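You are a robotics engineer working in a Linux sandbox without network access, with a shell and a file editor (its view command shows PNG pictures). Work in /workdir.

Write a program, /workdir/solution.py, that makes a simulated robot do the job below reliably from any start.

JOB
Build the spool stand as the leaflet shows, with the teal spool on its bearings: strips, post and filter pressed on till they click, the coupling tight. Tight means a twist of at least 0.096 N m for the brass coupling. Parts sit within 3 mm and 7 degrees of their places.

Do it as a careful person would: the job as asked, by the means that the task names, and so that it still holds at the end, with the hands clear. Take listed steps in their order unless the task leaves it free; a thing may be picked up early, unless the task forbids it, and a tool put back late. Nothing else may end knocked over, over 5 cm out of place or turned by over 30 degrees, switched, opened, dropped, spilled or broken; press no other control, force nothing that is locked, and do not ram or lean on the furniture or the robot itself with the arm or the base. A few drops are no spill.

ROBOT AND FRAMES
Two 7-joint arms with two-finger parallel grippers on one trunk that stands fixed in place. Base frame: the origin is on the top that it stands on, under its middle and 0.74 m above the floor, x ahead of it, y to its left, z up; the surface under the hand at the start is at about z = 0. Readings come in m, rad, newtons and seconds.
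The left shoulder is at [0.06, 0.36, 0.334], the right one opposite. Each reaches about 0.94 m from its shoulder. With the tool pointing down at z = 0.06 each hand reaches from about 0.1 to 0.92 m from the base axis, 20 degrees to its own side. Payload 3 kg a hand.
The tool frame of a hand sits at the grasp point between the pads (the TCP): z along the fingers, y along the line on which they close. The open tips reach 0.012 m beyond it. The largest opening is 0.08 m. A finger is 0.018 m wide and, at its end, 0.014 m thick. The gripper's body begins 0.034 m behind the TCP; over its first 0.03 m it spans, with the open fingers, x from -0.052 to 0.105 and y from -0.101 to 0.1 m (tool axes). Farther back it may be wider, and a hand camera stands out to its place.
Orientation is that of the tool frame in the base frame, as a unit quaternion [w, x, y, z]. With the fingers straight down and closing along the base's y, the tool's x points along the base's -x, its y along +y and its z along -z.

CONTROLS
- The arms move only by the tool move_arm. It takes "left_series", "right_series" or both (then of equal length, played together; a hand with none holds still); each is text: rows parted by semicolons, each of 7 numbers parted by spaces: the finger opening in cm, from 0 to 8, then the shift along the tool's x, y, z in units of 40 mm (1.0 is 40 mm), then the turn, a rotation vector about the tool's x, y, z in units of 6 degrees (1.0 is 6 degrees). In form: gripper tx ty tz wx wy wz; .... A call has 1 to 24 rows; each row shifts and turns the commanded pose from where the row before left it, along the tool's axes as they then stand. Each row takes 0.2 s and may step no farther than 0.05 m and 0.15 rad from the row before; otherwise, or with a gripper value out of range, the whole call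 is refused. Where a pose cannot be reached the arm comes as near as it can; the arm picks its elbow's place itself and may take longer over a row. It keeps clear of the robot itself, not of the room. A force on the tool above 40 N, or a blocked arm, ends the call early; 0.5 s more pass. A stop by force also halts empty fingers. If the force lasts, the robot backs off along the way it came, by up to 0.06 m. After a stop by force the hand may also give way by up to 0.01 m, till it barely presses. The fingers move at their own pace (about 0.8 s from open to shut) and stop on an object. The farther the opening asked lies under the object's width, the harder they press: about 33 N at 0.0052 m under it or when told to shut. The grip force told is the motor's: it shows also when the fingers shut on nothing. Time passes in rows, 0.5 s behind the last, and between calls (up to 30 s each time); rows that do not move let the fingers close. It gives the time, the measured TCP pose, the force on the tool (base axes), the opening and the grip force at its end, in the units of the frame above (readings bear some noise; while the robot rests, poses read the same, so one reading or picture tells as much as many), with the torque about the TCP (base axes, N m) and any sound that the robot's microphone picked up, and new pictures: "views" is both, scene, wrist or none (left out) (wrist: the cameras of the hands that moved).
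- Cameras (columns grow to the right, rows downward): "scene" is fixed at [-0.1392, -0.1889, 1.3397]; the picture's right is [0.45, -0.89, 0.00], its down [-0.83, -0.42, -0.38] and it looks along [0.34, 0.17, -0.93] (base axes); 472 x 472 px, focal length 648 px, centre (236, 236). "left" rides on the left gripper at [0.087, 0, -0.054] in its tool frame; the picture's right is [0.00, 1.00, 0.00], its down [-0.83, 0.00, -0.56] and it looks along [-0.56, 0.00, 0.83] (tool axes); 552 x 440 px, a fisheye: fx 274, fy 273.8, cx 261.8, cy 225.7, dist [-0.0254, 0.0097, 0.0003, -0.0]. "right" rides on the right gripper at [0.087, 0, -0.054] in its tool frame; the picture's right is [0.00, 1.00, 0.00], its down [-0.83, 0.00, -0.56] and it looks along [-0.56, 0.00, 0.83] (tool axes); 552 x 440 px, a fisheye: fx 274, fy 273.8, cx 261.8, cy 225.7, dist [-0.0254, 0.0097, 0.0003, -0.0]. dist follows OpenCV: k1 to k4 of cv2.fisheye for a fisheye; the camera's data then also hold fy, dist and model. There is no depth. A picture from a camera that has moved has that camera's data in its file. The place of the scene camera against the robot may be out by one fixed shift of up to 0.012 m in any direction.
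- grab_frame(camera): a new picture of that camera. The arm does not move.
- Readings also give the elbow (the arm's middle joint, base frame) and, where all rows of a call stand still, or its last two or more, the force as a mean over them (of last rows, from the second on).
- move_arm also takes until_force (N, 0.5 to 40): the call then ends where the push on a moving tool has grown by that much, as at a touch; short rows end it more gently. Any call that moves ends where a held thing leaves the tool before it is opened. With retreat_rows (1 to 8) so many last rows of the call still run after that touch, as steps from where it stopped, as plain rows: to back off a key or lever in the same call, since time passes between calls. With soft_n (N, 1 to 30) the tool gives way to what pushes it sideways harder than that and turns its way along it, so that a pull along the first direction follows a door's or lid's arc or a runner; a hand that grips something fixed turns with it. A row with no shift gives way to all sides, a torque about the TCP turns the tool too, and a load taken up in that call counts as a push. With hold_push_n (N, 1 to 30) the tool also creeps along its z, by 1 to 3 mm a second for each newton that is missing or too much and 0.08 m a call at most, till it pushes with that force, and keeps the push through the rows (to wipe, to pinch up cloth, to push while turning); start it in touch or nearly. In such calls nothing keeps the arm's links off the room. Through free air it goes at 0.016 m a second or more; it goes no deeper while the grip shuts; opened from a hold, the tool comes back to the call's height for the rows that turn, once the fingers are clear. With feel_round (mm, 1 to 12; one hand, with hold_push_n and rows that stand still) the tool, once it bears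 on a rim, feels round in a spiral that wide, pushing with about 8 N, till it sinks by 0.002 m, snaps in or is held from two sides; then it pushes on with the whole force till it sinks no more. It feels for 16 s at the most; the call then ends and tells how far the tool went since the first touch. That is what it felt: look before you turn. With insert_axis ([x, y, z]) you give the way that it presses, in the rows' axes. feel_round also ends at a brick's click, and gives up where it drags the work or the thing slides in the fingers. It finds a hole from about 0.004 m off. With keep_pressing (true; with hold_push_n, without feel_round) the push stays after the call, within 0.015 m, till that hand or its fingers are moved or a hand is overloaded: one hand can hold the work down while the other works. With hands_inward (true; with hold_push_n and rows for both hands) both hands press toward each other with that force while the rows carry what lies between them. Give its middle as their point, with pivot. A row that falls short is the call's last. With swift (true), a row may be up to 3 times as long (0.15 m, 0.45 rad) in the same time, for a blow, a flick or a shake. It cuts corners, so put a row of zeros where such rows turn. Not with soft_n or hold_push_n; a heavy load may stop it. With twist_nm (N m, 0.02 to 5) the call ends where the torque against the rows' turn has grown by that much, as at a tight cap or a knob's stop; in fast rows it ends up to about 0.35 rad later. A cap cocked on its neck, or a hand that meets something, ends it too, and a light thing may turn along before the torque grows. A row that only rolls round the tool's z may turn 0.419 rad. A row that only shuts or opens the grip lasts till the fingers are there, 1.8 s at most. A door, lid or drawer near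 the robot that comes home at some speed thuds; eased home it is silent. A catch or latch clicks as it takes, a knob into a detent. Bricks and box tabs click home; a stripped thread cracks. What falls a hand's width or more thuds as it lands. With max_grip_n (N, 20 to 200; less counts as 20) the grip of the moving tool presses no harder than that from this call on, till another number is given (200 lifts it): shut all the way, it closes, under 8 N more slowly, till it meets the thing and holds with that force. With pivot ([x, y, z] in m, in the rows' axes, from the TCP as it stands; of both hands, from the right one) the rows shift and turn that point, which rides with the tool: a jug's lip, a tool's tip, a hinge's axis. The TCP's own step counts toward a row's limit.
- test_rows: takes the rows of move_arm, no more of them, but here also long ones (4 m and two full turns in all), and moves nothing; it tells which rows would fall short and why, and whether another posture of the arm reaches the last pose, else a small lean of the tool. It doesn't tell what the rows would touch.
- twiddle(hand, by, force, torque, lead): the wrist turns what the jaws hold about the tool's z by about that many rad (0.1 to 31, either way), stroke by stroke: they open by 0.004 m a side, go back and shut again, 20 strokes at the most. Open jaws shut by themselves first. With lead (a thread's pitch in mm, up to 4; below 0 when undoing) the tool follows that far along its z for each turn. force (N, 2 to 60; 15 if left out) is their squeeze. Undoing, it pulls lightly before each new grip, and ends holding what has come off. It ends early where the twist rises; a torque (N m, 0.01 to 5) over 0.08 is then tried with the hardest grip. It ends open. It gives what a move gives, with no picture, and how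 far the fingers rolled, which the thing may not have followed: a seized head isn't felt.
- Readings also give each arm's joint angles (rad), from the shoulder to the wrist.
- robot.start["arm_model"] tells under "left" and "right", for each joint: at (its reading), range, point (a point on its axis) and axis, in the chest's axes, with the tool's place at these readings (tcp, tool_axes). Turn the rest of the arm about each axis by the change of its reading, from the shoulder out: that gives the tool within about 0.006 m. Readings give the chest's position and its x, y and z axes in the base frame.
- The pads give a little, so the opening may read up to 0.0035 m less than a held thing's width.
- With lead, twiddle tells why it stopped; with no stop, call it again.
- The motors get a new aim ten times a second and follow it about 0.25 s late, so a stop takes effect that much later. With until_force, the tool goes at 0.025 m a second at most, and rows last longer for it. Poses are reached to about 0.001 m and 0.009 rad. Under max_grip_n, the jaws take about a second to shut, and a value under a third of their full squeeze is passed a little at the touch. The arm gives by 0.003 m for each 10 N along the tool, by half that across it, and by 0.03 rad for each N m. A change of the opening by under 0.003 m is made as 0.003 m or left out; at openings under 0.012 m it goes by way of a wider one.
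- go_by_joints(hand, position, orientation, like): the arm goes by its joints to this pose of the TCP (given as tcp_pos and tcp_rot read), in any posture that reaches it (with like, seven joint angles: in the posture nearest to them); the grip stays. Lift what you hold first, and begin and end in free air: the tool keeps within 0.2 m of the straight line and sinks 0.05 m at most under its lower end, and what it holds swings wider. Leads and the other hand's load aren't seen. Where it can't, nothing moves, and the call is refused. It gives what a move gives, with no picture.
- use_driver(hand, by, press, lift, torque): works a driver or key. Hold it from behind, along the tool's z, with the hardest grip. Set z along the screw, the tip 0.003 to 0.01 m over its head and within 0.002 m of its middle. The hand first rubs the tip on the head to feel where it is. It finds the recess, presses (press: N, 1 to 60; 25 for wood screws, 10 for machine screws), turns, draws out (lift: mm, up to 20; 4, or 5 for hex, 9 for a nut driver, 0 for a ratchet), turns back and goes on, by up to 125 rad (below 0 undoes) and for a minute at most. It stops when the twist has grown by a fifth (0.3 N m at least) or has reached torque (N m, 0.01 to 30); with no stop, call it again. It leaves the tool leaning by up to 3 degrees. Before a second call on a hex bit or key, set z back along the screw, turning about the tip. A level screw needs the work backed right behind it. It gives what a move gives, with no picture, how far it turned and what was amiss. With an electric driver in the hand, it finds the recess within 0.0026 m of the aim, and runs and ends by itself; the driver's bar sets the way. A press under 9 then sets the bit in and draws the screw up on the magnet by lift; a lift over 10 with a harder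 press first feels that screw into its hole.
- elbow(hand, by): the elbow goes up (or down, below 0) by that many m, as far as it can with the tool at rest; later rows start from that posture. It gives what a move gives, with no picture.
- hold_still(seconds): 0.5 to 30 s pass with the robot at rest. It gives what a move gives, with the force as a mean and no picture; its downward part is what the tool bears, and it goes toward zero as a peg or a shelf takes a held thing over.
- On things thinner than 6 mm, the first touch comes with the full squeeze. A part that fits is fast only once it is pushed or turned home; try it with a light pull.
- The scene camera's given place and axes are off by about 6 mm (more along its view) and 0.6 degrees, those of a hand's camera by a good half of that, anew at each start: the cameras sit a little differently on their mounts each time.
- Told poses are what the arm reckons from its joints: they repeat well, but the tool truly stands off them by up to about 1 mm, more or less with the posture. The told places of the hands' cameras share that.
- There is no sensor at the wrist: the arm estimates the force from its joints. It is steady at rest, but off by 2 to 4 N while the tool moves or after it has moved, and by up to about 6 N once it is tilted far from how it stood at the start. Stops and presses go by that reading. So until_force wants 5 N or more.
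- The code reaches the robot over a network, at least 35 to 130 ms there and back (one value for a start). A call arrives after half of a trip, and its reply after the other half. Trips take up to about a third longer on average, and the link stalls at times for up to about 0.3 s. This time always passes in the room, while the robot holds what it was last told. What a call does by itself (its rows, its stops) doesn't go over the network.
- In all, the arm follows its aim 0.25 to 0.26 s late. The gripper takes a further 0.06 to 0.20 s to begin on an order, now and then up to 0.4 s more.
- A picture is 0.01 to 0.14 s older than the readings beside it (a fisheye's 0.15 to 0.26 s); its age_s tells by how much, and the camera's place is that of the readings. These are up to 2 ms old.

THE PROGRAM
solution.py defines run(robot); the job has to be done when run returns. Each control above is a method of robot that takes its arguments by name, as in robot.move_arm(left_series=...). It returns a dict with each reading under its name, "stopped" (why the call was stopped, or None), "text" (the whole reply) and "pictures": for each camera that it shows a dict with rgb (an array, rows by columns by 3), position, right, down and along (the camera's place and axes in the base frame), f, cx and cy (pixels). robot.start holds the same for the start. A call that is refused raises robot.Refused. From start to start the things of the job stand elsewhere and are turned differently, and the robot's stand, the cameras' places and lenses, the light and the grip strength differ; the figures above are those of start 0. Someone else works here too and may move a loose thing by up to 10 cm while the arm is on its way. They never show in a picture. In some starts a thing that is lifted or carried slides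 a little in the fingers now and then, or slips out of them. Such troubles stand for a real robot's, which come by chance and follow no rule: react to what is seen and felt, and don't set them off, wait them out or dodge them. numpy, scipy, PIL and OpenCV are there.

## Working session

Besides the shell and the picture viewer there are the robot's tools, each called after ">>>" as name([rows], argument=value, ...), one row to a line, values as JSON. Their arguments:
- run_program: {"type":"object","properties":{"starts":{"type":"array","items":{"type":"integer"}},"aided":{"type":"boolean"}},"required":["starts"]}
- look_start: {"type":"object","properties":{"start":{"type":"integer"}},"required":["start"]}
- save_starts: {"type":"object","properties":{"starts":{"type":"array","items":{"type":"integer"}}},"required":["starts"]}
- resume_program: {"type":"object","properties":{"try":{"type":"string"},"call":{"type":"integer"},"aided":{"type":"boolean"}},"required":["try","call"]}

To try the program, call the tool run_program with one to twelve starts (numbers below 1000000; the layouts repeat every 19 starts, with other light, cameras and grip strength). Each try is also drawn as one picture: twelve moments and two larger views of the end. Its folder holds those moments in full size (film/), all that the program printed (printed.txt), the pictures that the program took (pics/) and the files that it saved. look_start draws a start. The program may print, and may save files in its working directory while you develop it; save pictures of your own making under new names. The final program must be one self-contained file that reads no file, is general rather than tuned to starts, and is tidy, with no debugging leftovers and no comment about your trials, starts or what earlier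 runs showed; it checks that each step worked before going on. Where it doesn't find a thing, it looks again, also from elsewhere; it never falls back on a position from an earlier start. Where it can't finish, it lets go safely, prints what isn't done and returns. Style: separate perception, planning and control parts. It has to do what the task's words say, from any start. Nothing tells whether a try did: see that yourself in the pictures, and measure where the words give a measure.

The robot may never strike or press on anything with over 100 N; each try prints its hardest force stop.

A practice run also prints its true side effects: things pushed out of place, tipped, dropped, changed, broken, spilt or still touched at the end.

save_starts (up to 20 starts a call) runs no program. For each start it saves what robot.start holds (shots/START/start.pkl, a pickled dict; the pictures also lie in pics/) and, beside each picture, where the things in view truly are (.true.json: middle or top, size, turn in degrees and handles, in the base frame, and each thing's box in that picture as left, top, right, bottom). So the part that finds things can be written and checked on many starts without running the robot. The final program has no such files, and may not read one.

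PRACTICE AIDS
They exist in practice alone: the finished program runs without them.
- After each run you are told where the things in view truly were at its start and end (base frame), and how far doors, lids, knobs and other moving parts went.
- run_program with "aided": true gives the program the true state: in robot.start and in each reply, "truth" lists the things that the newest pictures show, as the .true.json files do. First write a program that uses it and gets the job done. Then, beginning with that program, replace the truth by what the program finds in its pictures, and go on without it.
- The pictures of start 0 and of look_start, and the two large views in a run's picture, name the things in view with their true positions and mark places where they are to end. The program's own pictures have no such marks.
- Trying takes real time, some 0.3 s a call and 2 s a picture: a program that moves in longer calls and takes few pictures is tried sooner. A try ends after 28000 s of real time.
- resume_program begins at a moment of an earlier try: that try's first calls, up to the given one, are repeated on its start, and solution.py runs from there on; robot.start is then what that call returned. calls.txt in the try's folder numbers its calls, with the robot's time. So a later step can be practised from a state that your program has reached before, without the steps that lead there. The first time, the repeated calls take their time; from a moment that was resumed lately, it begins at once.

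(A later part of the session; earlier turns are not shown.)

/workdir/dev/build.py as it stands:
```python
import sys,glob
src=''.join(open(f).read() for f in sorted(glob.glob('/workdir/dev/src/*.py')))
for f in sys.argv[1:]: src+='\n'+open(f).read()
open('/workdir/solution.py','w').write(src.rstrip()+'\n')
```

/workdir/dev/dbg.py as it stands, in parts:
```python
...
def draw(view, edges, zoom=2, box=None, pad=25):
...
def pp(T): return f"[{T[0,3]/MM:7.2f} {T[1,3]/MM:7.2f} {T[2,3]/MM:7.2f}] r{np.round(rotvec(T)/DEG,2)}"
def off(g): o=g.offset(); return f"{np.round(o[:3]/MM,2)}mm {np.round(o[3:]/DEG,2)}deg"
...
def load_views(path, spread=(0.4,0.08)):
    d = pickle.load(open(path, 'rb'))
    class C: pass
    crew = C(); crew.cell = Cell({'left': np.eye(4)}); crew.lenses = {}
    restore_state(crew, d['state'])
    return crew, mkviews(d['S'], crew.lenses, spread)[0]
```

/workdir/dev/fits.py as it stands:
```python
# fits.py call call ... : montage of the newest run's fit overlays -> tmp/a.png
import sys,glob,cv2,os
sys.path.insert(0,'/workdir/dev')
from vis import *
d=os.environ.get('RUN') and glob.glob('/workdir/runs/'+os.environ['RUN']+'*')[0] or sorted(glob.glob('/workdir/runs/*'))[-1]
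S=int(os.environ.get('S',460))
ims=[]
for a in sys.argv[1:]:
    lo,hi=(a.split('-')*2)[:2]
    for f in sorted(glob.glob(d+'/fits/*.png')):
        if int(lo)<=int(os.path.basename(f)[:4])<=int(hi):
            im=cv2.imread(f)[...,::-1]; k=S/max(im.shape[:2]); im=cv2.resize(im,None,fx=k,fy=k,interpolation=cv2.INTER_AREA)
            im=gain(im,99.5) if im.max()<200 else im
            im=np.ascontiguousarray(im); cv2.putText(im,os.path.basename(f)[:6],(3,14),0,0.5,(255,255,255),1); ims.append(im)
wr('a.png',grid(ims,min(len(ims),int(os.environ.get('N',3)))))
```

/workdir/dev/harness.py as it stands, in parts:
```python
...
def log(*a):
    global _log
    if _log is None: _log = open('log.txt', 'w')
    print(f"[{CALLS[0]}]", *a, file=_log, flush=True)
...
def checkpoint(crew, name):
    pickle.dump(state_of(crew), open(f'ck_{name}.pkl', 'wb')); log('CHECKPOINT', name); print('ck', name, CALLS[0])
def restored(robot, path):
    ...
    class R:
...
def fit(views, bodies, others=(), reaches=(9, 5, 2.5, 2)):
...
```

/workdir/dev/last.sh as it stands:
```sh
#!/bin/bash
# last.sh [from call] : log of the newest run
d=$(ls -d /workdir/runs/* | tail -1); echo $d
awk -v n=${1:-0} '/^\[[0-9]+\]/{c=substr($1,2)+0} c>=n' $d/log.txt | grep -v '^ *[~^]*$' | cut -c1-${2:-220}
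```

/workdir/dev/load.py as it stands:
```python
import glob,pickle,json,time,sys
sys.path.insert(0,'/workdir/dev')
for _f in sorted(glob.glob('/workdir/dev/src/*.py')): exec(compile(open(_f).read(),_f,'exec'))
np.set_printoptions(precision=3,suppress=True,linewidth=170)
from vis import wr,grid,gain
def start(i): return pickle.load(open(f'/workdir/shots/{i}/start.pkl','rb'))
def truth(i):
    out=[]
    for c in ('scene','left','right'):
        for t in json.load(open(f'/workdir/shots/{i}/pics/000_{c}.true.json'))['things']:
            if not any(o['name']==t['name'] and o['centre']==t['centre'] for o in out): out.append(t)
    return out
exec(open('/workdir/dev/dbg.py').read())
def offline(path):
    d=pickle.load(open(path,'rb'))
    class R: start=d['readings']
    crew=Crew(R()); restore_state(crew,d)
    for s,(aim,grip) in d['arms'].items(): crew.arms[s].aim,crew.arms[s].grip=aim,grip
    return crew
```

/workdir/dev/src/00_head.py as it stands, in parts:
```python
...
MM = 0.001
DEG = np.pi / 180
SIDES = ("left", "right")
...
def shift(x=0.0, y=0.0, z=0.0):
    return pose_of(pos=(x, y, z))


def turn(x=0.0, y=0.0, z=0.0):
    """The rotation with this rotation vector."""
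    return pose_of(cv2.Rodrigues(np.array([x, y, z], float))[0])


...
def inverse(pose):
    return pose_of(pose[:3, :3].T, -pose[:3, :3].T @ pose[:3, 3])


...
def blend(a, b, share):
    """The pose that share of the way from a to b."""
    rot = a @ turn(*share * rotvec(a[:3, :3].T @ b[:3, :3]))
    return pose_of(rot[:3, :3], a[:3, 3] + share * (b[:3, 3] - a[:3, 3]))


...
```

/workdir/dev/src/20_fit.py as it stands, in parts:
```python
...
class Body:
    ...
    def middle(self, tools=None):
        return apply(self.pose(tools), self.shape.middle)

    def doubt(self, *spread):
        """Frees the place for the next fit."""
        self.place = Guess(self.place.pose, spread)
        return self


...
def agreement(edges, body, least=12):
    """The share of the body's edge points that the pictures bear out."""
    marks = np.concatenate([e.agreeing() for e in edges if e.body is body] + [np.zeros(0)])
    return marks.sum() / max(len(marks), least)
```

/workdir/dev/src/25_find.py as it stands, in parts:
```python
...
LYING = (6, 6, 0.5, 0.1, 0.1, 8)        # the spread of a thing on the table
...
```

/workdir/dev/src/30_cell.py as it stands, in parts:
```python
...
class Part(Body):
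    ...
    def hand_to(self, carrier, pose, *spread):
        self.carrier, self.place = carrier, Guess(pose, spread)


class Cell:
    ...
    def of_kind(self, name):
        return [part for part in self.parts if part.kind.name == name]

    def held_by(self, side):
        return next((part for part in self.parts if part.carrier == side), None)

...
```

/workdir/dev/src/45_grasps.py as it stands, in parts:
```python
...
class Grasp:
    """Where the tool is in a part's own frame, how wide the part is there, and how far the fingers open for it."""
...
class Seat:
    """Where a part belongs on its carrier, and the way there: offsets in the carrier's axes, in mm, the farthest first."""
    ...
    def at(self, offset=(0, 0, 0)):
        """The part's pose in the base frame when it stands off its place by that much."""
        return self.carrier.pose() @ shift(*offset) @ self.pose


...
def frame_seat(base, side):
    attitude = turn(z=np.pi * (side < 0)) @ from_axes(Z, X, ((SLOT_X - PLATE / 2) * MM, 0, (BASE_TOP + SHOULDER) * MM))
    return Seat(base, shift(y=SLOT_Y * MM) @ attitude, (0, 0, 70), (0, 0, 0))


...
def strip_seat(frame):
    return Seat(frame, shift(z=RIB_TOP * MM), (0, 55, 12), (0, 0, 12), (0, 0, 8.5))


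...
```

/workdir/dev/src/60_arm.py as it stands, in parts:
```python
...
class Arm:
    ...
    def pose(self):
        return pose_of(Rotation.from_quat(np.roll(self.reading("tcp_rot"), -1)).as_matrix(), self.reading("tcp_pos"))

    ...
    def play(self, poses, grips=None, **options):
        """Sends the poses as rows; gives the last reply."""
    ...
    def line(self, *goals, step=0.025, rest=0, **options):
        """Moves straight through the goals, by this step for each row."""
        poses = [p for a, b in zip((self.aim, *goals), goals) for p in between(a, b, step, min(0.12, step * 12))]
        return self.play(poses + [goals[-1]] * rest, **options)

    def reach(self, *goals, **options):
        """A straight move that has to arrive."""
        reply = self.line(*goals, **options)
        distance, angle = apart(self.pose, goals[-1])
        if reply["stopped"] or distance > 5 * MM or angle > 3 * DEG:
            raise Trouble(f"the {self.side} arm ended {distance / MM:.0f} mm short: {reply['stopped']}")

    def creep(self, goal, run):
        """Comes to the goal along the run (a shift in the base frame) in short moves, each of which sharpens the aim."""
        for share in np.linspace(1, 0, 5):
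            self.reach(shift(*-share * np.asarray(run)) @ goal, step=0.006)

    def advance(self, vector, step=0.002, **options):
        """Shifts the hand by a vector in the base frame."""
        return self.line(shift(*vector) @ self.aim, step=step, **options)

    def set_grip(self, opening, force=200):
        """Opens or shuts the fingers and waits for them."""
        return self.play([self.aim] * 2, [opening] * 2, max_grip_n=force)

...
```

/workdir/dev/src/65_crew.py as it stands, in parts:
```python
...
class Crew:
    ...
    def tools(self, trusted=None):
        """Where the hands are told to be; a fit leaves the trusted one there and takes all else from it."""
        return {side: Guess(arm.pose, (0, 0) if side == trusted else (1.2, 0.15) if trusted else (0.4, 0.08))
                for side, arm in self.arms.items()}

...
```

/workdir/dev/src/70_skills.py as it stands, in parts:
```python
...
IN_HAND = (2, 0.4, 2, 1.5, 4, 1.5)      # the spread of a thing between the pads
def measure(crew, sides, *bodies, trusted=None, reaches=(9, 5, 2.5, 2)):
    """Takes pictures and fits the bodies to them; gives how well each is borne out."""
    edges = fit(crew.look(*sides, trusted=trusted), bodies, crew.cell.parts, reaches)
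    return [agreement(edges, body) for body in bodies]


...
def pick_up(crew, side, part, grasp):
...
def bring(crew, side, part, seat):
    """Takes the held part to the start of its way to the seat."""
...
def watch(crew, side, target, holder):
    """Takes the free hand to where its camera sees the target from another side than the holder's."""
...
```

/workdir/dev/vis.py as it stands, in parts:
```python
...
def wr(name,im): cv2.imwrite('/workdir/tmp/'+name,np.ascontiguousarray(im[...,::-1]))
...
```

```bash
cd /workdir; dev/last.sh
```

```text
/workdir/runs/029_start15
[484]   t=587.0 move r [266.4  57.9  87.8] F [0.6 0.1 3.3] w7.9 g38   
[486]    fit base 0.96 n95 [ 0.06  1.97 -0.31]mm [ 0.01 -0.01  0.44]deg
[487]   t=589.6 move r [265.7  59.4  57.3] F [-0.4  0.3  3.5] w7.9 g38   
[488]   t=591.0 move l [476.2 341.3 185.9] F [ 1.3  1.4 -2. ] w79.9 g0 {'max_grip_n': 200}  
[489]   t=592.8 go_b l [592.1 282.9 381.6] F [ 0.8 -0.3 -1.5] w79.9 g0   
[489] REFUSED go_by_joints go_by_joints was refused: it found no way there; nothing moved {'hand': 'left', 'position': array([ 0.312, -0.038,  0.149]), 'orientation': array([-0.091,  0.852, -0.492, -0.158]), 'like': arra
[490]   t=599.4 move l [312.4 -38.2 148.6] F [ 1.1  0.  -0.7] w79.9 g0   
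[490] watch True
[491]   t=600.2 move r [266.   60.3  57.1] F [-0.5  0.4  3.5] w7.9 g38   
[494]    fit strip 1.00 n85 [-0.01 -0.07  0.43]mm [-0.05  0.45 -0.26]deg
[494]    fit base 0.99 n231 [0.09 0.16 0.25]mm [ 0.01 -0.01 -0.11]deg
[494]    fit frame 0.34 n121 [ 0.03 -0.06  0.01]mm [ 0.02  0.05 -0.01]deg
[494]    fit frame 0.52 n132 [-0.2   0.07 -0.01]mm [ 0.02 -1.17 -0.08]deg
[494]    tools l[-0.01  0.65 -0.25]mm [ 0.02  0.06 -0.02]deg
[495]   t=602.7 move r [265.5  58.8  58.7] F [-1.1 -1.4  1.8] w7.9 g38   
[498]    fit strip 0.99 n88 [ 0.01 -0.    0.14]mm [ 0.08  0.01 -0.01]deg
[498]    fit base 0.99 n231 [-0.08  0.11 -0.07]mm [ 0.01 -0.02 -0.05]deg
[498]    fit frame 0.38 n122 [ 0.01 -0.04  0.01]mm [0.01 0.55 0.01]deg
[498]    fit frame 0.51 n130 [-0.17  0.09 -0.01]mm [ 0.02 -1.36 -0.08]deg
[498]    tools l[-0.12  0.77 -0.29]mm [ 0.01  0.07 -0.03]deg
[499]   t=605.2 move r [265.8  59.3  57.4] F [ 0.3 -0.8  1.2] w7.9 g38   
[500]   t=606.0 move r [265.3  58.5  57.9] F [-0.2 -0.5  2.9] w7.9 g38   
[501]   t=606.8 move r [266.1  56.4  58.6] F [-0.8  0.7  1.7] w7.9 g38   
[502]   t=607.6 move r [265.6  55.2  57.4] F [-1.   1.7  1.8] w7.9 g38   
[503]   t=608.4 move r [266.3  53.9  58.3] F [-0.2  1.5  0.3] w7.9 g38   
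[503] left to go [  -0.02    0.30    7.29] r[ 9.75 -0.03  0.1 ]
[504]   t=610.0 move r [266.7  49.1  57.7] F [-0.9  0.9  0.5] w7.9 g38   
[504] left to go [   0.11   -0.35    2.48] r[ 9.75 -0.03  0.1 ]
[507]    fit strip 0.99 n77 [-0.03  0.01 -0.08]mm [-0.32 -0.29  0.03]deg
[507]    fit base 0.98 n253 [ 0.22 -3.46 -0.01]mm [-0.    0.   -0.62]deg
[507]    fit frame 0.38 n117 [ 0.2  -0.09 -0.01]mm [-0.01  1.47 -0.07]deg
[507]    fit frame 0.53 n130 [-0.22  0.22 -0.02]mm [ 0.02 -1.36  0.03]deg
[507]    tools l[-0.23  1.34 -0.33]mm [0.01 0.04 0.07]deg
[507] RESULT pushed 3.55740025837313
[507] left to go [   0.50    0.18    6.16] r[ 8.5   0.65 -0.25]
[508] TRUE base [([0.246, 0.001, 0.007], 95.0, 0)]
[508] TRUE strip [([0.267, 0.045, 0.036], -174.0, 100), ([0.467, 0.1, 0.005], -76.0, 0)]
[509]   t=613.2 move r [265.9  57.3  57.5] F [-1.4 -0.8 -0.2] w7.9 g38   
[510]   t=614.0 move r [266.   57.4  57.2] F [ 0.1 -0.5  2.3] w7.9 g38   
[513]    fit strip 1.00 n97 [ 0.03  0.03 -0.03]mm [-0.05  0.28  0.02]deg
[513]    fit base 1.00 n231 [-0.03 -0.38 -0.04]mm [ 0.01 -0.01 -0.19]deg
[513]    fit frame 0.31 n119 [-0.01 -0.13  0.02]mm [ 0.05 -0.19 -0.01]deg
[513]    fit frame 0.53 n128 [-0.22  0.13 -0.02]mm [ 0.03 -1.79 -0.03]deg
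[513]    tools l[-0.11  0.81 -0.38]mm [0.01 0.07 0.  ]deg
[514]   t=616.5 move r [267.4  54.4  58.4] F [-0.5  1.5  2.2] w7.9 g38   
[517]    fit strip 1.00 n86 [-0.    0.01  0.06]mm [-0.04 -0.23 -0.01]deg
[517]    fit base 1.00 n230 [ 0.01 -0.29  0.06]mm [ 0.01 -0.01 -0.01]deg
[517]    fit frame 0.35 n122 [-0.01 -0.07  0.02]mm [0.03 0.03 0.  ]deg
[517]    fit frame 0.53 n133 [-0.23  0.06 -0.02]mm [ 0.01 -1.74 -0.06]deg
[517]    tools l[-0.04  0.51 -0.24]mm [ 0.    0.07 -0.02]deg
[518]   t=619.0 move r [267.3  54.4  58.3] F [-0.6  1.7  2.1] w7.9 g38   
[519]   t=619.8 move r [266.7  53.4  58.2] F [-0.5  1.   2.7] w7.9 g38   
[520]   t=620.6 move r [266.3  52.2  57.8] F [-1.8  1.6  2.3] w7.9 g37   
[521]   t=621.4 move r [267.   51.2  57.7] F [-1.2  1.6  3.8] w7.9 g38   
[522]   t=622.2 move r [268.   49.5  58.7] F [-1.5  1.9  3.6] w7.9 g38   
[522] left to go [  -0.67    0.55    7.13] r[10.42 -0.15  0.14]
[523]   t=623.8 move r [268.4  44.1  58. ] F [-0.5  1.9  3. ] w7.9 g38   
[523] left to go [  -0.56   -0.15    1.72] r[10.42 -0.15  0.14]
[526]    fit strip 1.00 n78 [0.02 0.   0.05]mm [-0.27 -0.04  0.03]deg
[526]    fit base 0.96 n253 [ 0.37 -5.13  0.03]mm [-0.    0.   -0.87]deg
[526]    fit frame 0.32 n115 [ 0.2  -0.1  -0.01]mm [ 0.02  1.43 -0.03]deg
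[526]    fit frame 0.50 n133 [-0.21  0.19 -0.01]mm [ 0.02 -1.1   0.02]deg
[526]    tools l[-0.31  1.22 -0.41]mm [-0.02  0.    0.13]deg
[526] RESULT pushed 5.334753880764006
[526] left to go [   0.43    0.32    7.58] r[8.76 0.73 0.02]
[527] TRUE base [([0.246, -0.005, 0.007], 94.0, 0)]
[527] TRUE strip [([0.268, 0.041, 0.036], -175.0, 99), ([0.467, 0.1, 0.005], -76.0, 0)]
[528]   t=627.0 move r [267.5  53.   58.9] F [-0.1 -0.2  3.1] w7.9 g38   
[529]   t=627.8 move r [267.7  51.2  57.3] F [-1.   1.6  1.9] w7.9 g38   
[532]    fit strip 1.00 n91 [-0.    0.02  0.04]mm [-0.12  0.14  0.07]deg
[532]    fit base 0.96 n227 [-0.08 -0.14  0.23]mm [ 0.   -0.   -0.31]deg
[532]    fit frame 0.28 n120 [-0.01 -0.06  0.02]mm [0.03 0.3  0.02]deg
[532]    fit frame 0.53 n133 [-0.24  0.07 -0.02]mm [ 0.03 -1.79 -0.01]deg
[532]    tools l[-0.1   0.82 -0.11]mm [-0.01  0.05 -0.  ]deg
[533]   t=630.2 move r [268.1  48.7  58.2] F [-1.5  0.2  1.6] w7.9 g38   
[536]    fit strip 1.00 n86 [-0.07  0.02  0.04]mm [-0.09  0.04 -0.02]deg
[536]    fit base 0.98 n228 [ 0.15 -0.08 -0.04]mm [ 0.01 -0.01 -0.05]deg
[536]    fit frame 0.32 n122 [ 0.07 -0.02  0.01]mm [ 0.01 -0.12 -0.04]deg
[536]    fit frame 0.56 n135 [-0.3   0.1  -0.01]mm [-0.01 -1.66 -0.04]deg
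[536]    tools l[-0.01  0.77 -0.23]mm [-0.03  0.07 -0.02]deg
[537]   t=632.7 move r [267.9  48.5  58.6] F [-0.2  1.8  2.1] w7.9 g38   
[538]   t=633.5 move r [267.9  48.6  58.5] F [0.2 1.2 2.2] w7.9 g38   
[539]   t=634.3 move r [267.9  46.2  58.3] F [-0.2  2.8  1.6] w7.9 g38   
[540]   t=635.1 move r [268.9  45.   58.5] F [-0.8  2.5  1.7] w7.9 g38   
[541]   t=636.0 move r [268.5  44.2  59.4] F [-0.7  2.4  1.4] w7.9 g38   
[541] left to go [   0.00    0.79    7.77] r[ 9.89  0.1  -0.04]
[542]   t=637.5 move r [268.6  38.9  58.5] F [-0.9  0.4  2.8] w7.9 g38   
[542] left to go [   0.29   -0.09    2.47] r[ 9.89  0.1  -0.04]
[545]    fit strip 0.99 n76 [ 0.09  0.05 -0.12]mm [-0.12 -0.1  -0.12]deg
[545]    fit base 0.94 n253 [ 0.15 -3.41 -0.04]mm [-0.    0.   -0.72]deg
[545]    fit frame 0.38 n119 [ 0.29 -0.02 -0.02]mm [-0.02  2.11 -0.11]deg
[545]    fit frame 0.54 n136 [-0.22  0.22 -0.01]mm [ 0.04 -1.39  0.04]deg
[545]    tools l[-0.26  1.26 -0.35]mm [-0.03  0.04  0.12]deg
[545] RESULT pushed 3.5448606323490623
[545] left to go [   0.86    0.92    6.05] r[ 7.55  1.02 -0.19]
[546] TRUE base [([0.246, -0.008, 0.007], 93.0, 0)]
[546] TRUE strip [([0.269, 0.035, 0.037], -176.0, 99), ([0.467, 0.1, 0.005], -76.0, 0)]
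[547]   t=640.7 move r [267.3  47.   58.4] F [ 0.9 -0.2  0.8] w7.9 g38   
[548]   t=641.5 move r [268.8  47.6  57.5] F [-1.7  0.2  2.5] w7.9 g38   
[551]    fit strip 1.00 n94 [0.   0.03 0.07]mm [-0.19  0.26  0.08]deg
[551]    fit base 0.94 n227 [ 0.08 -0.23 -0.18]mm [ 0.02 -0.02 -0.27]deg
[551]    fit frame 0.28 n120 [ 0.03 -0.06  0.01]mm [ 0.03 -0.08 -0.02]deg
[551]    fit frame 0.52 n131 [-0.26  0.11 -0.01]mm [ 0.04 -1.66 -0.03]deg
[551]    tools l[ 0.13  0.9  -0.33]mm [-0.03  0.07  0.02]deg
[552]   t=644.0 move r [269.6  44.2  58.6] F [-1.1 -0.4  1.6] w7.9 g38   
[555]    fit strip 1.00 n82 [-0.12 -0.    0.21]mm [-0.14 -0.27  0.05]deg
[555]    fit base 0.90 n228 [-0.23 -0.32  0.06]mm [ 0.01 -0.    0.03]deg
[555]    fit frame 0.32 n122 [ 0.03 -0.08  0.01]mm [ 0.03  0.12 -0.03]deg
[555]    fit frame 0.53 n135 [-0.29  0.05 -0.01]mm [ 0.02 -1.49 -0.04]deg
[555]    tools l[-0.03  0.46 -0.06]mm [-0.04  0.05  0.02]deg
[556]   t=646.5 move r [268.4  44.6  58.2] F [-1.2 -0.9  1.6] w7.9 g38   
[557]   t=647.3 move r [269.6  44.3  58. ] F [-0.8 -0.2  2. ] w7.9 g38   
[558]   t=648.1 move r [268.8  42.3  58.2] F [-0.7  0.4  1.7] w7.9 g38   
[559]   t=648.9 move r [269.5  41.   59. ] F [-0.9  0.   1.2] w7.9 g38   
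[560]   t=649.7 move r [269.8  39.3  58.7] F [-1.3  0.3  0.4] w7.9 g38   
[560] left to go [  -0.33    0.30    6.92] r[10.27 -0.09  0.14]
[561]   t=651.3 move r [269.8  35.9  59.2] F [-0.9  5.6  0.6] w7.9 g38   
[561] left to go [  -0.18    0.83    3.44] r[10.5  -0.09  0.03]
[564]    fit strip 1.00 n79 [ 0.06  0.04 -0.08]mm [ 0.11  0.02 -0.15]deg
[564]    fit base 0.87 n251 [-0.11 -0.61 -0.02]mm [ 0.   -0.   -0.52]deg
[564]    fit frame 0.74 n103 [0.   0.1  0.02]mm [ 0.04 -0.02  0.02]deg
[564]    fit frame 0.53 n134 [-0.17  0.02 -0.01]mm [ 0.05 -1.66 -0.05]deg
[564]    tools l[ 0.05  0.81 -0.  ]mm [-0.03  0.06  0.06]deg
[564] RESULT pushed 0.8660514029420764
[564] left to go [  -0.04    0.76    4.37] r[10.75  0.54  0.02]
[565] TRUE base [([0.246, -0.009, 0.007], 93.0, 0)]
[565] TRUE strip [([0.27, 0.031, 0.038], -177.0, 100), ([0.467, 0.1, 0.005], -76.0, 0)]
[565] CHECKPOINT hung
```

```bash
cd /workdir; N=2 S=620 python3 dev/fits.py 498 507
```

```text
(no output)
```

View /workdir/tmp/a.png

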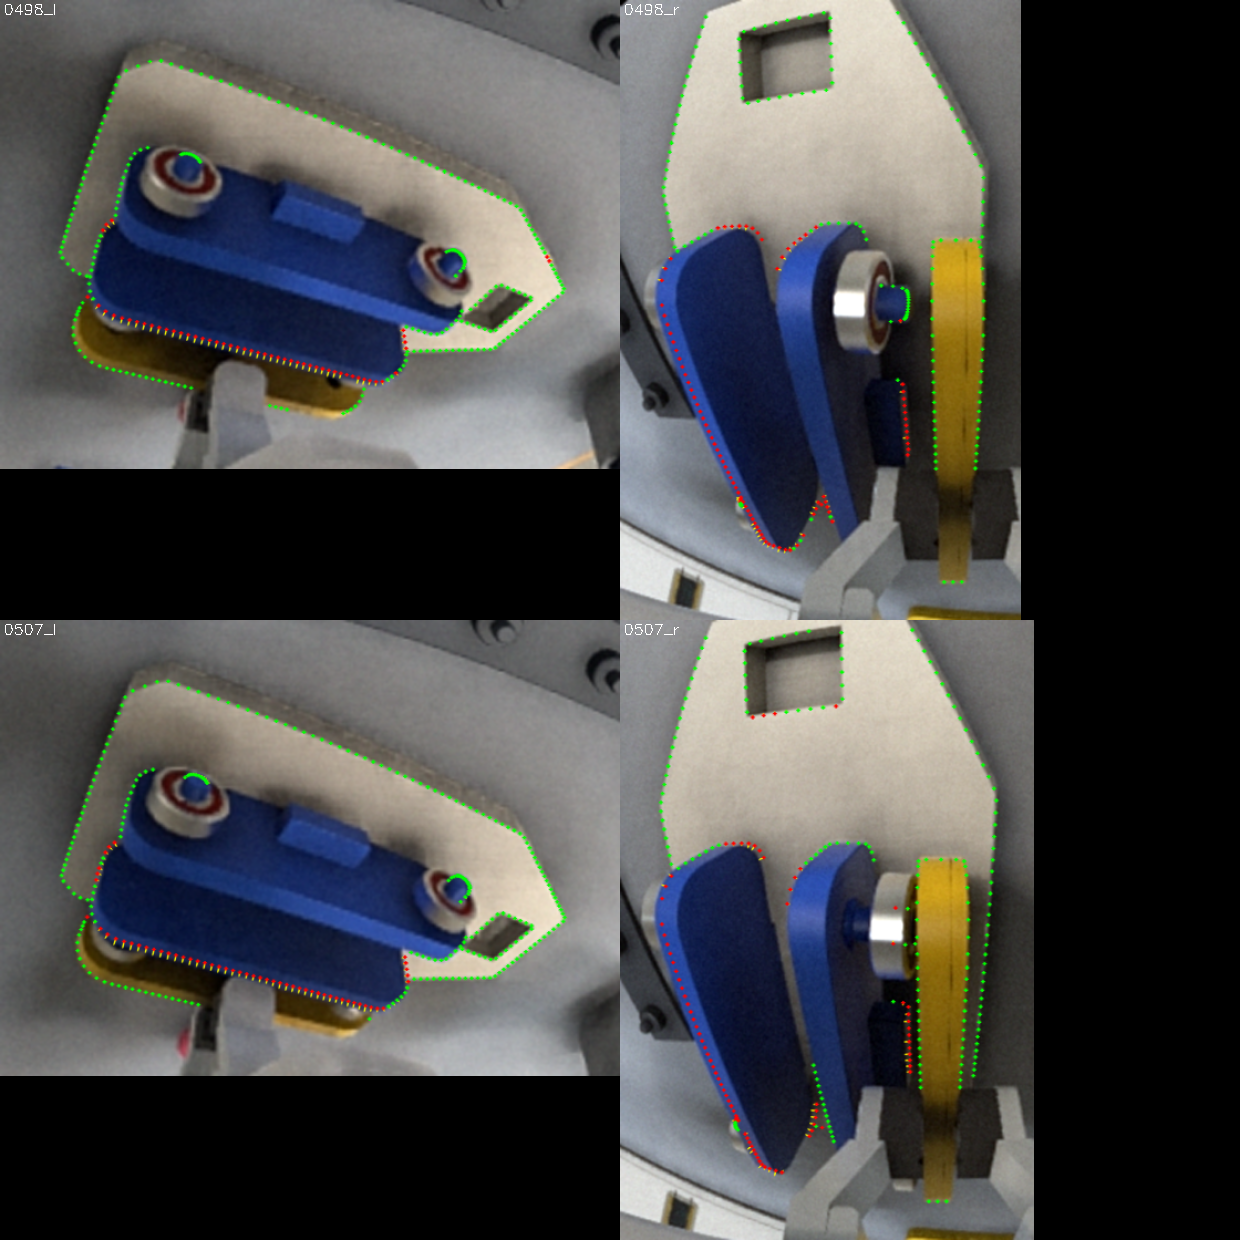

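```bash
cd /workdir; cat > dev/t1.py <<'E'
exec(open('dev/load.py').read())
for f in sorted(glob.glob('runs/029*/fits/*.pkl'))[1:]:
    crew,V=load_views(f,(1.2,0.15)); c=crew.cell
    V[0].tools=V[1].tools; V[1].tools['right'].spread[:]=1e-7
    base=c.of_kind('base')[0]; F=c.of_kind('frame'); part=c.held_by('right')
    for fr,s in zip(F,(1,-1)): fr.hand_to(base,frame_seat(base,s).pose,1,1,1,1,2,1)
    E=fit(V,[part.doubt(*IN_HAND),base.doubt(1,1,1,.1,.1,1),*F],c.parts,(6,4,2.5,2))
    print(f[-14:-10],*[f"{agreement(E,b):.2f} {off(b.place)}" for b in F],'| strip',pp(inverse(strip_seat(F[0]).at())@part.pose(V[0].tools)))
    if '0498' in f: wr('a.png',np.vstack([draw(v,E,1100)[:, :1100] if draw(v,E,1100).shape[1]>=1100 else np.pad(draw(v,E,1100),((0,0),(0,1100-draw(v,E,1100).shape[1]),(0,0))) for v in V[:1]]))
E
python3 dev/t1.py
```

```text
0494 0.77 [1.35 0.13 1.25]mm [0.61 0.57 0.86]deg 0.94 [-1.23 -0.42  1.12]mm [ 0.07 -1.46 -0.07]deg | strip [  -1.10   -2.02   12.49] r[ 9.6  -0.45  0.  ]
0498 0.75 [1.21 0.23 1.3 ]mm [0.43 0.93 0.89]deg 0.96 [-1.2  -0.36  1.25]mm [-0.   -1.8  -0.14]deg | strip [  -0.48   -0.56   10.96] r[ 9.47 -1.   -0.17]
0507 0.87 [1.09 0.31 1.49]mm [-0.26  2.41 -0.15]deg 0.93 [-1.41  0.03  1.22]mm [-0.08 -2.01 -0.16]deg | strip [   0.24   -0.99    5.48] r[7.34 0.84 0.01]
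0513 0.78 [ 1.37 -0.    1.31]mm [-0.14  2.38  0.01]deg 0.96 [-1.27 -0.35  1.13]mm [ 0.07 -1.62 -0.09]deg | strip [   0.33   -0.43   13.33] r[ 9.04 -0.17  0.52]
0517 0.66 [1.13 0.12 1.5 ]mm [0.25 0.68 0.61]deg 0.93 [-1.17 -0.42  1.09]mm [ 0.14 -2.01 -0.03]deg | strip [  -1.15   -1.03   11.07] r[ 9.15 -0.83 -0.08]
0526 0.84 [1.36 0.44 1.19]mm [-0.27  1.64 -0.12]deg 0.92 [-1.38  0.01  1.08]mm [-0.05 -1.42 -0.05]deg | strip [   0.15   -1.02    6.64] r[8.31 1.03 0.25]
0532 0.86 [ 1.45 -0.18  1.24]mm [-0.02  2.23  0.29]deg 0.93 [-1.27 -0.4   1.12]mm [-0.03 -1.84 -0.01]deg | strip [   0.02   -0.93   13.14] r[8.72 0.15 0.27]
0536 0.82 [ 1.56 -0.11  1.19]mm [0.03 1.64 0.37]deg 0.92 [-1.2  -0.41  1.11]mm [ 0.01 -1.99 -0.  ]deg | strip [  -0.25   -0.60   10.92] r[ 8.35 -0.43 -0.1 ]
0545 0.81 [1.48 0.6  1.08]mm [-0.18  0.91 -0.13]deg 0.92 [-1.33  0.04  1.05]mm [-0.02 -1.49 -0.14]deg | strip [   0.43   -0.65    5.13] r[8.56 1.18 0.09]
0551 0.80 [ 1.36 -0.04  1.29]mm [0.1  2.2  0.26]deg 0.91 [-1.14 -0.46  1.17]mm [ 0.07 -1.99 -0.09]deg | strip [  -0.16   -0.55   13.39] r[ 9.59 -0.1   0.1 ]
0555 0.70 [ 1.34 -0.03  1.26]mm [0.33 1.58 0.75]deg 0.92 [-1.18 -0.54  1.12]mm [ 0.1  -1.97 -0.06]deg | strip [  -0.89   -0.47   10.82] r[ 8.23 -0.93 -0.33]
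0564 0.97 [-0.97  0.15  0.98]mm [-0.2  -1.01 -0.23]deg 0.92 [-1.14 -0.28  1.07]mm [ 0.15 -1.77 -0.09]deg | strip [   0.16   -0.55    5.40] r[11.67  0.86  0.34]
```

View /workdir/tmp/a.png

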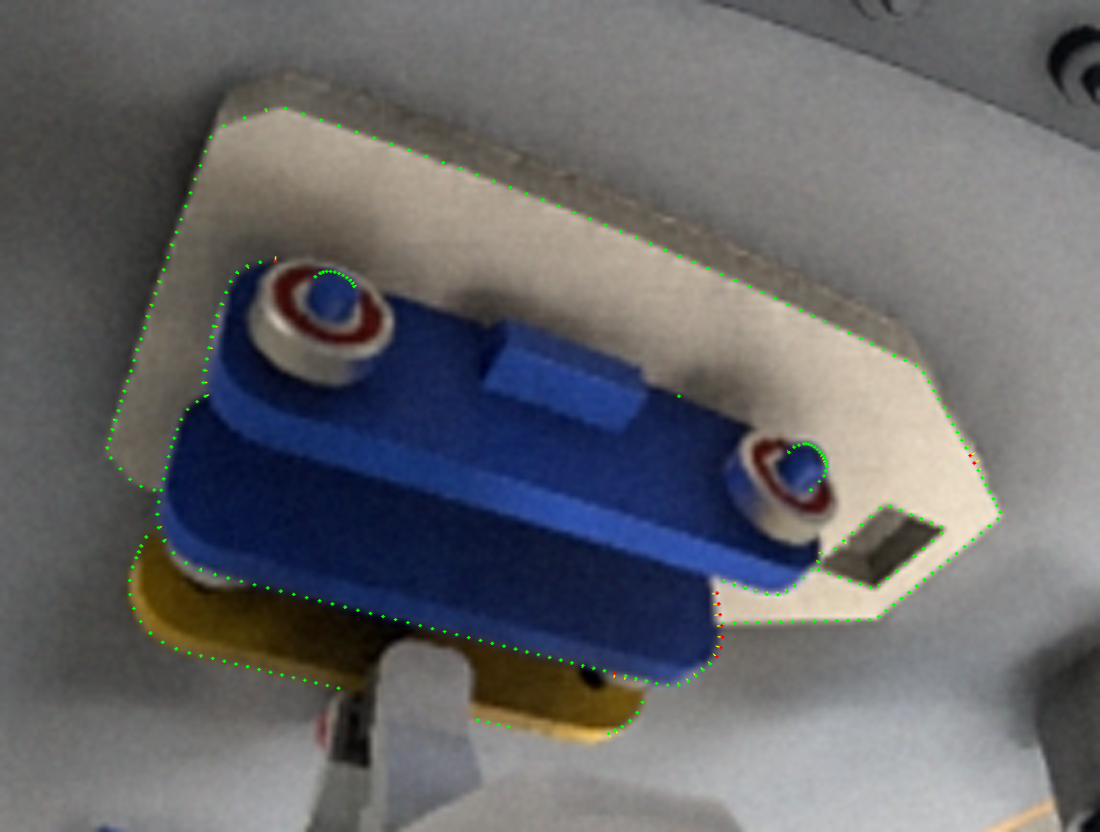

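```bash
cd /workdir
cat >> dev/xlib.py <<'E'
def relook(crew, side, part, base, F, wide=False):
    for f, s in zip(F, (1, -1)):
        keep = f.place.pose; f.hand_to(base, shift(s * 0.0008, 0, 0.001) @ frame_seat(base, s).pose @ turn(x=1.3 * DEG), 1, .5, .7, .5, 2, .7); f.place.pose = keep
    return measure(crew, SIDES, part.doubt(.5, .2, .5, 1, 1, 1), base.doubt(*(LYING if wide else (1, 1, .3, .05, .05, .5))), *F, trusted=side)
E
cat > dev/x1.py <<'E'
@guarded
def run(robot, box):
    crew = box['crew'] = restored(robot, '/workdir/runs/022_start15/ck_s1.pkl')
    cell = crew.cell; base = cell.of_kind('base')[0]; F = cell.of_kind('frame')
    side = 'right'; part = cell.held_by(side); arm = crew.arms[side]
    for f, s in zip(F, (1, -1)): f.hand_to(base, frame_seat(base, s).pose, 0, 0)
    seat = strip_seat(F[0])
    at = lambda y, z, roll=9: seat.at((0, y * MM, z * MM)) @ turn(x=roll * DEG) @ inverse(part.place.pose)
    arm.reach(at(30, 14), step=0.012)
    measure(crew, [side], base.doubt(*LYING), trusted=side)
    arm.reach(at(0, 14), step=0.012)
    crew.arms['left'].set_grip(0.08)
    log('watch', watch(crew, 'left', seat.at()[:3, 3], side))
    relook(crew, side, part, base, F)
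    checkpoint(crew, 'watched')
    for y in (0, 0.6, -0.6, 1.2, -1.2, 1.8, 0):
        arm.reach(at(y, 11), step=0.012)
        relook(crew, side, part, base, F); n = F[0].pose()[:3, 2]
        arm.creep(at(y, 7.3), -0.004 * n); a = pp(inverse(seat.at()) @ arm.pose @ part.place.pose)
        arm.advance(-0.0038 * n, 0.001); b = pp(inverse(seat.at()) @ arm.pose @ part.place.pose)
        was = base.pose()
        relook(crew, side, part, base, F, True)
        log('RESULT', y, a[:25], b[:25], 'then', pp(inverse(seat.at()) @ arm.pose @ part.place.pose), 'lean', np.round(F[0].pose()[2, 2] / DEG, 1), 'base moved', np.round((base.pose() - was)[:3, 3] @ n / MM, 1))
        arm.advance(0.006 * n)
E
python3 dev/build.py dev/harness.py dev/xlib.py dev/x1.py
```

```text
(no output)
```

>>> resume_program(try="022_start15", call=483)

```text
start 15: the program ran to its end; ended at 672 s after 108 calls; force stops 0; side effects: rs cheek is still touched; picture: runs/030_start15/film.png
truly, at the start (base frame, m): white stand base middle [0.246, 0.004, 0.007], turned 96.0 degrees; blue side frame middle [0.435, -0.091, 0.012], turned -44.0 degrees; blue side frame middle [0.308, 0.157, 0.012], turned -87.0 degrees; ball bearing middle [0.189, -0.129, 0.015], turned -73.0 degrees; ball bearing middle [0.229, -0.117, 0.015], turned -73.0 degrees; ball bearing middle [0.27, -0.105, 0.015], turned -73.0 degrees; ball bearing middle [0.31, -0.093, 0.015], turned -73.0 degrees; teal filament spool middle [0.333, -0.261, 0.084], turned -10.0 degrees; yellow cover strip middle [0.381, 0.131, 0.005], turned -88.0 degrees; yellow cover strip middle [0.467, 0.1, 0.005], turned -76.0 degrees; blue guide post middle [0.238, 0.302, 0.01], turned -96.0 degrees; brass coupling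 middle [0.461, 0.241, 0.009], turned 46.0 degrees; pink dust filter middle [0.23, 0.144, 0.011], turned 8.0 degrees; leaflet middle [0.62, -0.055, 0.133], turned -91.0 degrees; blue radio module middle [0.425, -0.395, 0.007], turned -90.0 degrees; green motor driver middle [0.415, -0.45, 0.011], turned -90.0 degrees
truly, at the end (base frame, m): white stand base middle [0.246, -0.008, 0.007], turned 94.0 degrees; blue side frame middle [0.274, -0.031, 0.027], turned 4.0 degrees; blue side frame middle [0.27, 0.019, 0.027], turned -176.0 degrees; ball bearing middle [0.32, -0.036, 0.037], turned 180.0 degrees; ball bearing middle [0.23, -0.041, 0.037], turned 179.0 degrees; ball bearing middle [0.225, 0.023, 0.037], turned -8.0 degrees; ball bearing middle [0.315, 0.03, 0.037], turned -177.0 degrees; teal filament spool middle [0.333, -0.261, 0.084], turned -10.0 degrees; yellow cover strip middle [0.268, 0.042, 0.036], turned -175.0 degrees; yellow cover strip middle [0.467, 0.1, 0.005], turned -76.0 degrees; blue guide post middle [0.238, 0.302, 0.01], turned -96.0 degrees; brass coupling middle [0.461, 0.241, 0.009], turned 46.0 degrees; pink dust filter middle [0.23, 0.144, 0.011], turned 8.0 degrees; grey bearing holder middle [0.249, -0.111, 0.008], turned -73.0 degrees; leaflet middle [0.62, -0.055, 0.133], turned -91.0 degrees; grey spool chock middle [0.333, -0.261, 0.011], turned -100.0 degrees
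ck watched 493
```

```bash
cd /workdir; dev/last.sh | grep -E "RESULT|Trouble|Error"
```

```text
[506] RESULT 0 [  -0.14   -0.32    7.16] [   0.16    0.43    3.86] then [   0.60    0.16    5.62] r[ 7.58  0.79 -0.17] lean -1.7 base moved -1.5
[520] RESULT 0.6 [   0.11    0.63    6.99] [  -0.40    0.30    3.52] then [  -0.12    0.59    6.45] r[7.75 1.14 0.14] lean -1.8 base moved -2.6
[534] RESULT -0.6 [  -0.04   -0.39    6.83] [   0.25   -0.53    4.05] then [   0.72   -0.39    5.54] r[7.32 0.7  0.04] lean -2.1 base moved -1.8
[548] RESULT 1.2 [   0.45    0.77    7.38] [  -0.48    0.60    3.18] then [   0.02    0.54    6.20] r[8.66 0.42 0.22] lean -2.4 base moved -2.3
[562] RESULT -1.2 [   0.25   -1.26    7.36] [   0.46   -1.58    4.17] then [   0.74   -1.38    5.15] r[ 6.7   0.97 -0.09] lean -2.3 base moved -1.1
[576] RESULT 1.8 [  -0.22    2.26    7.10] [   0.15    1.50    3.74] then [  -0.03    0.36    5.78] r[11.34  0.4   0.02] lean 1.5 base moved -0.0
[590] RESULT 0 [   0.35   -0.58    8.28] [  -0.13   -0.37    4.00] then [   0.10   -0.82    6.15] r[7.81 1.2  0.17] lean -2.4 base moved -2.0
```

```bash
cd /workdir; cat > dev/x1.py <<'E'
@guarded
def run(robot, box):
    crew = box['crew'] = restored(robot, '/workdir/runs/013_start15/ck_stock.pkl')
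    cell = crew.cell; F = cell.of_kind('frame'); S = cell.of_kind('strip')
    frame = max(F, key=lambda f: f.middle()[1]); part = min(S, key=lambda s: s.middle()[0]); side = 'left'; arm = crew.arms[side]
    g = Grasp((0, 0, 1.2), -Z, X, 28, 0)
    pick_up(crew, side, part, g)
    seat = Seat(frame, shift(z=0.018), (0, 0, 50), (0, 0, 0))
    bring(crew, side, part, seat)
    at = lambda x, y, z: seat.at((x * MM, y * MM, z * MM)) @ inverse(part.place.pose)
    arm.reach(at(0, 30, 20)); measure(crew, [side], frame.doubt(*LYING), trusted=side)
    arm.reach(at(0, 0, 14))
    log('watch', watch(crew, 'right', seat.at()[:3, 3], side))
    for k in range(2): measure(crew, SIDES, part.doubt(*IN_HAND), frame.doubt(*LYING), trusted=side)
    checkpoint(crew, 'flat')
    def rel(): return pp(inverse(seat.at()) @ arm.pose @ part.place.pose)[:25]
    for x, y in ((0, 2.5), (0, 0)):
        arm.creep(at(x, y, 7.3), (0, 0, -0.004))
        for z in np.arange(6.5, -7, -0.75):
            r = arm.line(at(x, y, z)) ; arm.aim = at(x, y, z)
            log('RESULT', x, y, z, rel(), arm.force)
            if y and z < 3.5 or r['stopped']: break
        measure(crew, SIDES, part.doubt(*IN_HAND), frame.doubt(*LYING), trusted=side); log('RESULT seen', rel())
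        if y: arm.line(at(x, y, 11))
E
python3 dev/build.py dev/harness.py dev/xlib.py dev/x1.py
```

```text
(no output)
```

>>> resume_program(try="013_start15", call=41)

```text
start 15: the program ran to its end; ended at 124 s after 74 calls; force stops 0; side effects: rs cheek is still touched; rs side is still touched; picture: runs/031_start15/film.png
truly, at the start (base frame, m): white stand base middle [0.246, 0.004, 0.007], turned 96.0 degrees; blue side frame middle [0.435, -0.091, 0.012], turned -44.0 degrees; blue side frame middle [0.308, 0.157, 0.012], turned -87.0 degrees; ball bearing middle [0.189, -0.129, 0.015], turned -73.0 degrees; ball bearing middle [0.229, -0.117, 0.015], turned -73.0 degrees; ball bearing middle [0.27, -0.105, 0.015], turned -73.0 degrees; ball bearing middle [0.31, -0.093, 0.015], turned -73.0 degrees; teal filament spool middle [0.333, -0.261, 0.084], turned -10.0 degrees; yellow cover strip middle [0.381, 0.131, 0.005], turned -88.0 degrees; yellow cover strip middle [0.467, 0.1, 0.005], turned -76.0 degrees; blue guide post middle [0.238, 0.302, 0.01], turned -96.0 degrees; brass coupling middle [0.461, 0.241, 0.009], turned 46.0 degrees; pink dust filter middle [0.23, 0.144, 0.011], turned 8.0 degrees; leaflet middle [0.62, -0.055, 0.133], turned -91.0 degrees; blue radio module middle [0.425, -0.395, 0.007], turned -90.0 degrees; green motor driver middle [0.415, -0.45, 0.011], turned -90.0 degrees
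truly, at the end (base frame, m): white stand base middle [0.246, 0.004, 0.007], turned 96.0 degrees; blue side frame middle [0.435, -0.091, 0.012], turned -44.0 degrees; blue side frame middle [0.31, 0.156, 0.012], turned -87.0 degrees; ball bearing middle [0.189, -0.129, 0.015], turned -73.0 degrees; ball bearing middle [0.229, -0.117, 0.015], turned -73.0 degrees; ball bearing middle [0.27, -0.105, 0.015], turned -73.0 degrees; ball bearing middle [0.31, -0.093, 0.015], turned -73.0 degrees; teal filament spool middle [0.333, -0.261, 0.084], turned -10.0 degrees; yellow cover strip middle [0.32, 0.157, 0.023], turned -87.0 degrees; yellow cover strip middle [0.467, 0.1, 0.005], turned -76.0 degrees; blue guide post middle [0.238, 0.302, 0.01], turned -96.0 degrees; brass coupling middle [0.461, 0.241, 0.009], turned 46.0 degrees; pink dust filter middle [0.23, 0.144, 0.011], turned 8.0 degrees; leaflet middle [0.62, -0.055, 0.133], turned -91.0 degrees; grey bearing holder middle [0.249, -0.111, 0.008], turned -73.0 degrees; grey spool chock middle [0.333, -0.261, 0.011], turned -100.0 degrees
ck flat 74
```

```bash
cd /workdir; dev/last.sh | grep -E "RESULT|Trouble|Error|fit|ound|click"
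```

```text
[50]    fit strip 0.97 n106 [ 0.24 -1.02 -0.26]mm [0.01 0.   0.01]deg
[53]    fit strip 0.99 n106 [0.02 0.14 0.06]mm [-0. -0.  0.]deg
[59]    fit strip 1.00 n79 [-0.39  0.21 -0.03]mm [ 0.11 -0.5  -0.06]deg
[64]    fit frame 0.94 n70 [ 0.46 -0.99 -0.02]mm [ 0.   -0.   -0.01]deg
[71]    fit strip 0.99 n124 [ 0.27  0.01 -0.28]mm [-0.09  0.33  0.01]deg
[71]    fit frame 0.91 n125 [0.28 0.1  0.39]mm [-0.01  0.    0.13]deg
[74]    fit strip 0.99 n124 [ 0.05  0.02 -0.05]mm [-0.2   0.02  0.01]deg
[74]    fit frame 0.93 n125 [0.04 0.01 0.08]mm [-0.01  0.    0.09]deg
[80] RESULT 0 2.5 6.5 [  -0.46    2.09    6.19] [ 1.5  0.4 -1.5]
[81] RESULT 0 2.5 5.75 [  -0.56    2.20    6.29] [ 1.6  0.5 -1.5]
[82] RESULT 0 2.5 5.0 [  -0.45    2.29    5.49] [ 1.3 -0.4  1.4]
[83] RESULT 0 2.5 4.25 [  -0.39    2.29    5.39] [1.6 0.5 4. ]
[84] RESULT 0 2.5 3.5 [  -0.39    2.29    5.39] [1.1 0.9 8.4]
[85] RESULT 0 2.5 2.75 [  -0.38    2.39    5.39] [ 0.3  0.4 11.3]
[88]    fit strip 1.00 n125 [-0.02 -0.04 -0.04]mm [0.11 0.12 0.  ]deg
[88]    fit frame 0.94 n112 [0.3  0.21 0.32]mm [-0.01  0.   -0.01]deg
[88] RESULT seen [  -0.05    2.15    5.02]
[95] RESULT 0 0 6.5 [   0.07    0.18    6.92] [ 1.  -0.2 -0.5]
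[96] RESULT 0 0 5.75 [  -0.03    0.19    5.82] [ 1.  -0.2 -0.5]
[97] RESULT 0 0 5.0 [   0.07    0.28    5.02] [ 0.9 -0.4 -0.2]
[98] RESULT 0 0 4.25 [  -0.03    0.29    4.02] [ 1.  -0.8 -0.1]
[99] RESULT 0 0 3.5 [   0.06    0.18    4.12] [ 1.  -0.8 -0.1]
[100] RESULT 0 0 2.75 [   0.07    0.38    3.12] [ 0.9 -0.5  0.1]
[101] RESULT 0 0 2.0 [   0.27    0.37    1.62] [ 0.8 -0.5  0.3]
[102] RESULT 0 0 1.25 [   0.17    0.38    1.12] [ 0.8 -0.3 -0.2]
[103] RESULT 0 0 0.5 [   0.22    0.54    0.82] [ 1.3 -0.4  3.5]
[104] RESULT 0 0 -0.25 [   0.43    0.55    0.72] [1.1 0.3 5.9]
[105] RESULT 0 0 -1.0 [   0.53    0.54    0.62] [0.4 0.8 9.6]
[106] RESULT 0 0 -1.75 [   0.63    0.53    0.62] [0.5 0.4 9.7]
[107] RESULT 0 0 -2.5 [   0.62    0.33    0.62] [ 0.3  1.  13.9]
[108] RESULT 0 0 -3.25 [   0.70    0.31    0.52] [-0.4  1.3 17.4]
[109] RESULT 0 0 -4.0 [   0.63    0.47    0.22] [ 0.  -2.7 19.5]
[110] RESULT 0 0 -4.75 [   0.50    0.58    0.22] [ 1.   0.1 19.9]
[111] RESULT 0 0 -5.5 [   0.34    0.75   -0.28] [ 1.2  0.3 23.7]
[112] RESULT 0 0 -6.25 [   0.35    0.82   -0.28] [-0.1  2.1 25.9]
[115]    fit strip 1.00 n124 [ 0.03  0.02 -0.13]mm [ 0.08 -0.03 -0.03]deg
[115]    fit frame 0.97 n98 [ 1.29 -0.31  0.49]mm [-0.   -0.    0.17]deg
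[115] RESULT seen [   0.04   -0.35   -0.64]
```

```bash
cd /workdir; sed -n '/^\[11[0-2]\]/p' runs/031_start15/log.txt | cut -c1-250
cat >> dev/xlib.py <<'E'
def dither(arm, a, b, cycles, radius, u, v, rows=5):
    N = cycles * rows
    P = [shift(*radius * min(1, (k + 1) / rows, (N - 1 - k) / 3) * (np.cos(2 * np.pi * k / rows) * u + np.sin(2 * np.pi * k / rows) * v)) @ blend(a, b, (k + 1) / N) for k in range(N)]
    return arm.play(P)
E
cat > dev/x1.py <<'E'
@guarded
def run(robot, box):
    crew = box['crew'] = restored(robot, '/workdir/runs/030_start15/ck_watched.pkl')
    cell = crew.cell; base = cell.of_kind('base')[0]; F = cell.of_kind('frame')
    side = 'right'; part = cell.held_by(side); arm = crew.arms[side]
    seat = strip_seat(F[0])
    for y, roll, yaw, z1, rad in ((0.3, 0, 0, 4.2, 0), (0.3, 9, 0, 2.8, 0.8), (0.3, 3, 3, 4, 0), (0.3, 3, 3, 4, 0.8), (0.3, 3, -3, 4, 0.8), (0.3, 9, 0, 2.8, 1.2)):
        at = lambda y, z: seat.at((0, y * MM, z * MM)) @ turn(x=roll * DEG) @ turn(y=yaw * DEG) @ inverse(part.place.pose)
        arm.reach(at(y, 12), step=0.012)
        relook(crew, side, part, base, F, True); R = F[0].pose()[:3, :3]; n = R[:, 2]
        z0 = 7 + abs(yaw) * 0.8
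        arm.creep(at(y, z0), -0.003 * n); a = pp(inverse(seat.at()) @ arm.pose @ part.place.pose)
        dither(arm, at(y, z0), at(y, z1), int((z0 - z1) / 0.5), rad * MM, R[:, 0], R[:, 1]); b = pp(inverse(seat.at()) @ arm.pose @ part.place.pose)
        was = base.pose()
        relook(crew, side, part, base, F, True)
        log('RESULT', y, roll, yaw, rad, a[:25], b[:25], 'then', pp(inverse(seat.at()) @ arm.pose @ part.place.pose), 'lean', np.round(F[0].pose()[2, 2] / DEG, 1), 'base moved', np.round((base.pose() - was)[:3, 3] @ n / MM, 1))
        arm.advance(0.008 * n)
E
python3 dev/build.py dev/harness.py dev/xlib.py dev/x1.py
```

```text
[110]   t=120.5 move l [319.8 156.9  31.4] F [ 1.   0.1 19.9] w27.4 g38   
[110] RESULT 0 0 -4.75 [   0.50    0.58    0.22] [ 1.   0.1 19.9]
[111]   t=121.3 move l [320.  157.1  30.9] F [ 1.2  0.3 23.7] w27.4 g38    heard: snap
[111] RESULT 0 0 -5.5 [   0.34    0.75   -0.28] [ 1.2  0.3 23.7]
[112]   t=122.2 move l [320.1 157.1  30.9] F [-0.1  2.1 25.9] w27.4 g38   
[112] RESULT 0 0 -6.25 [   0.35    0.82   -0.28] [-0.1  2.1 25.9]
```

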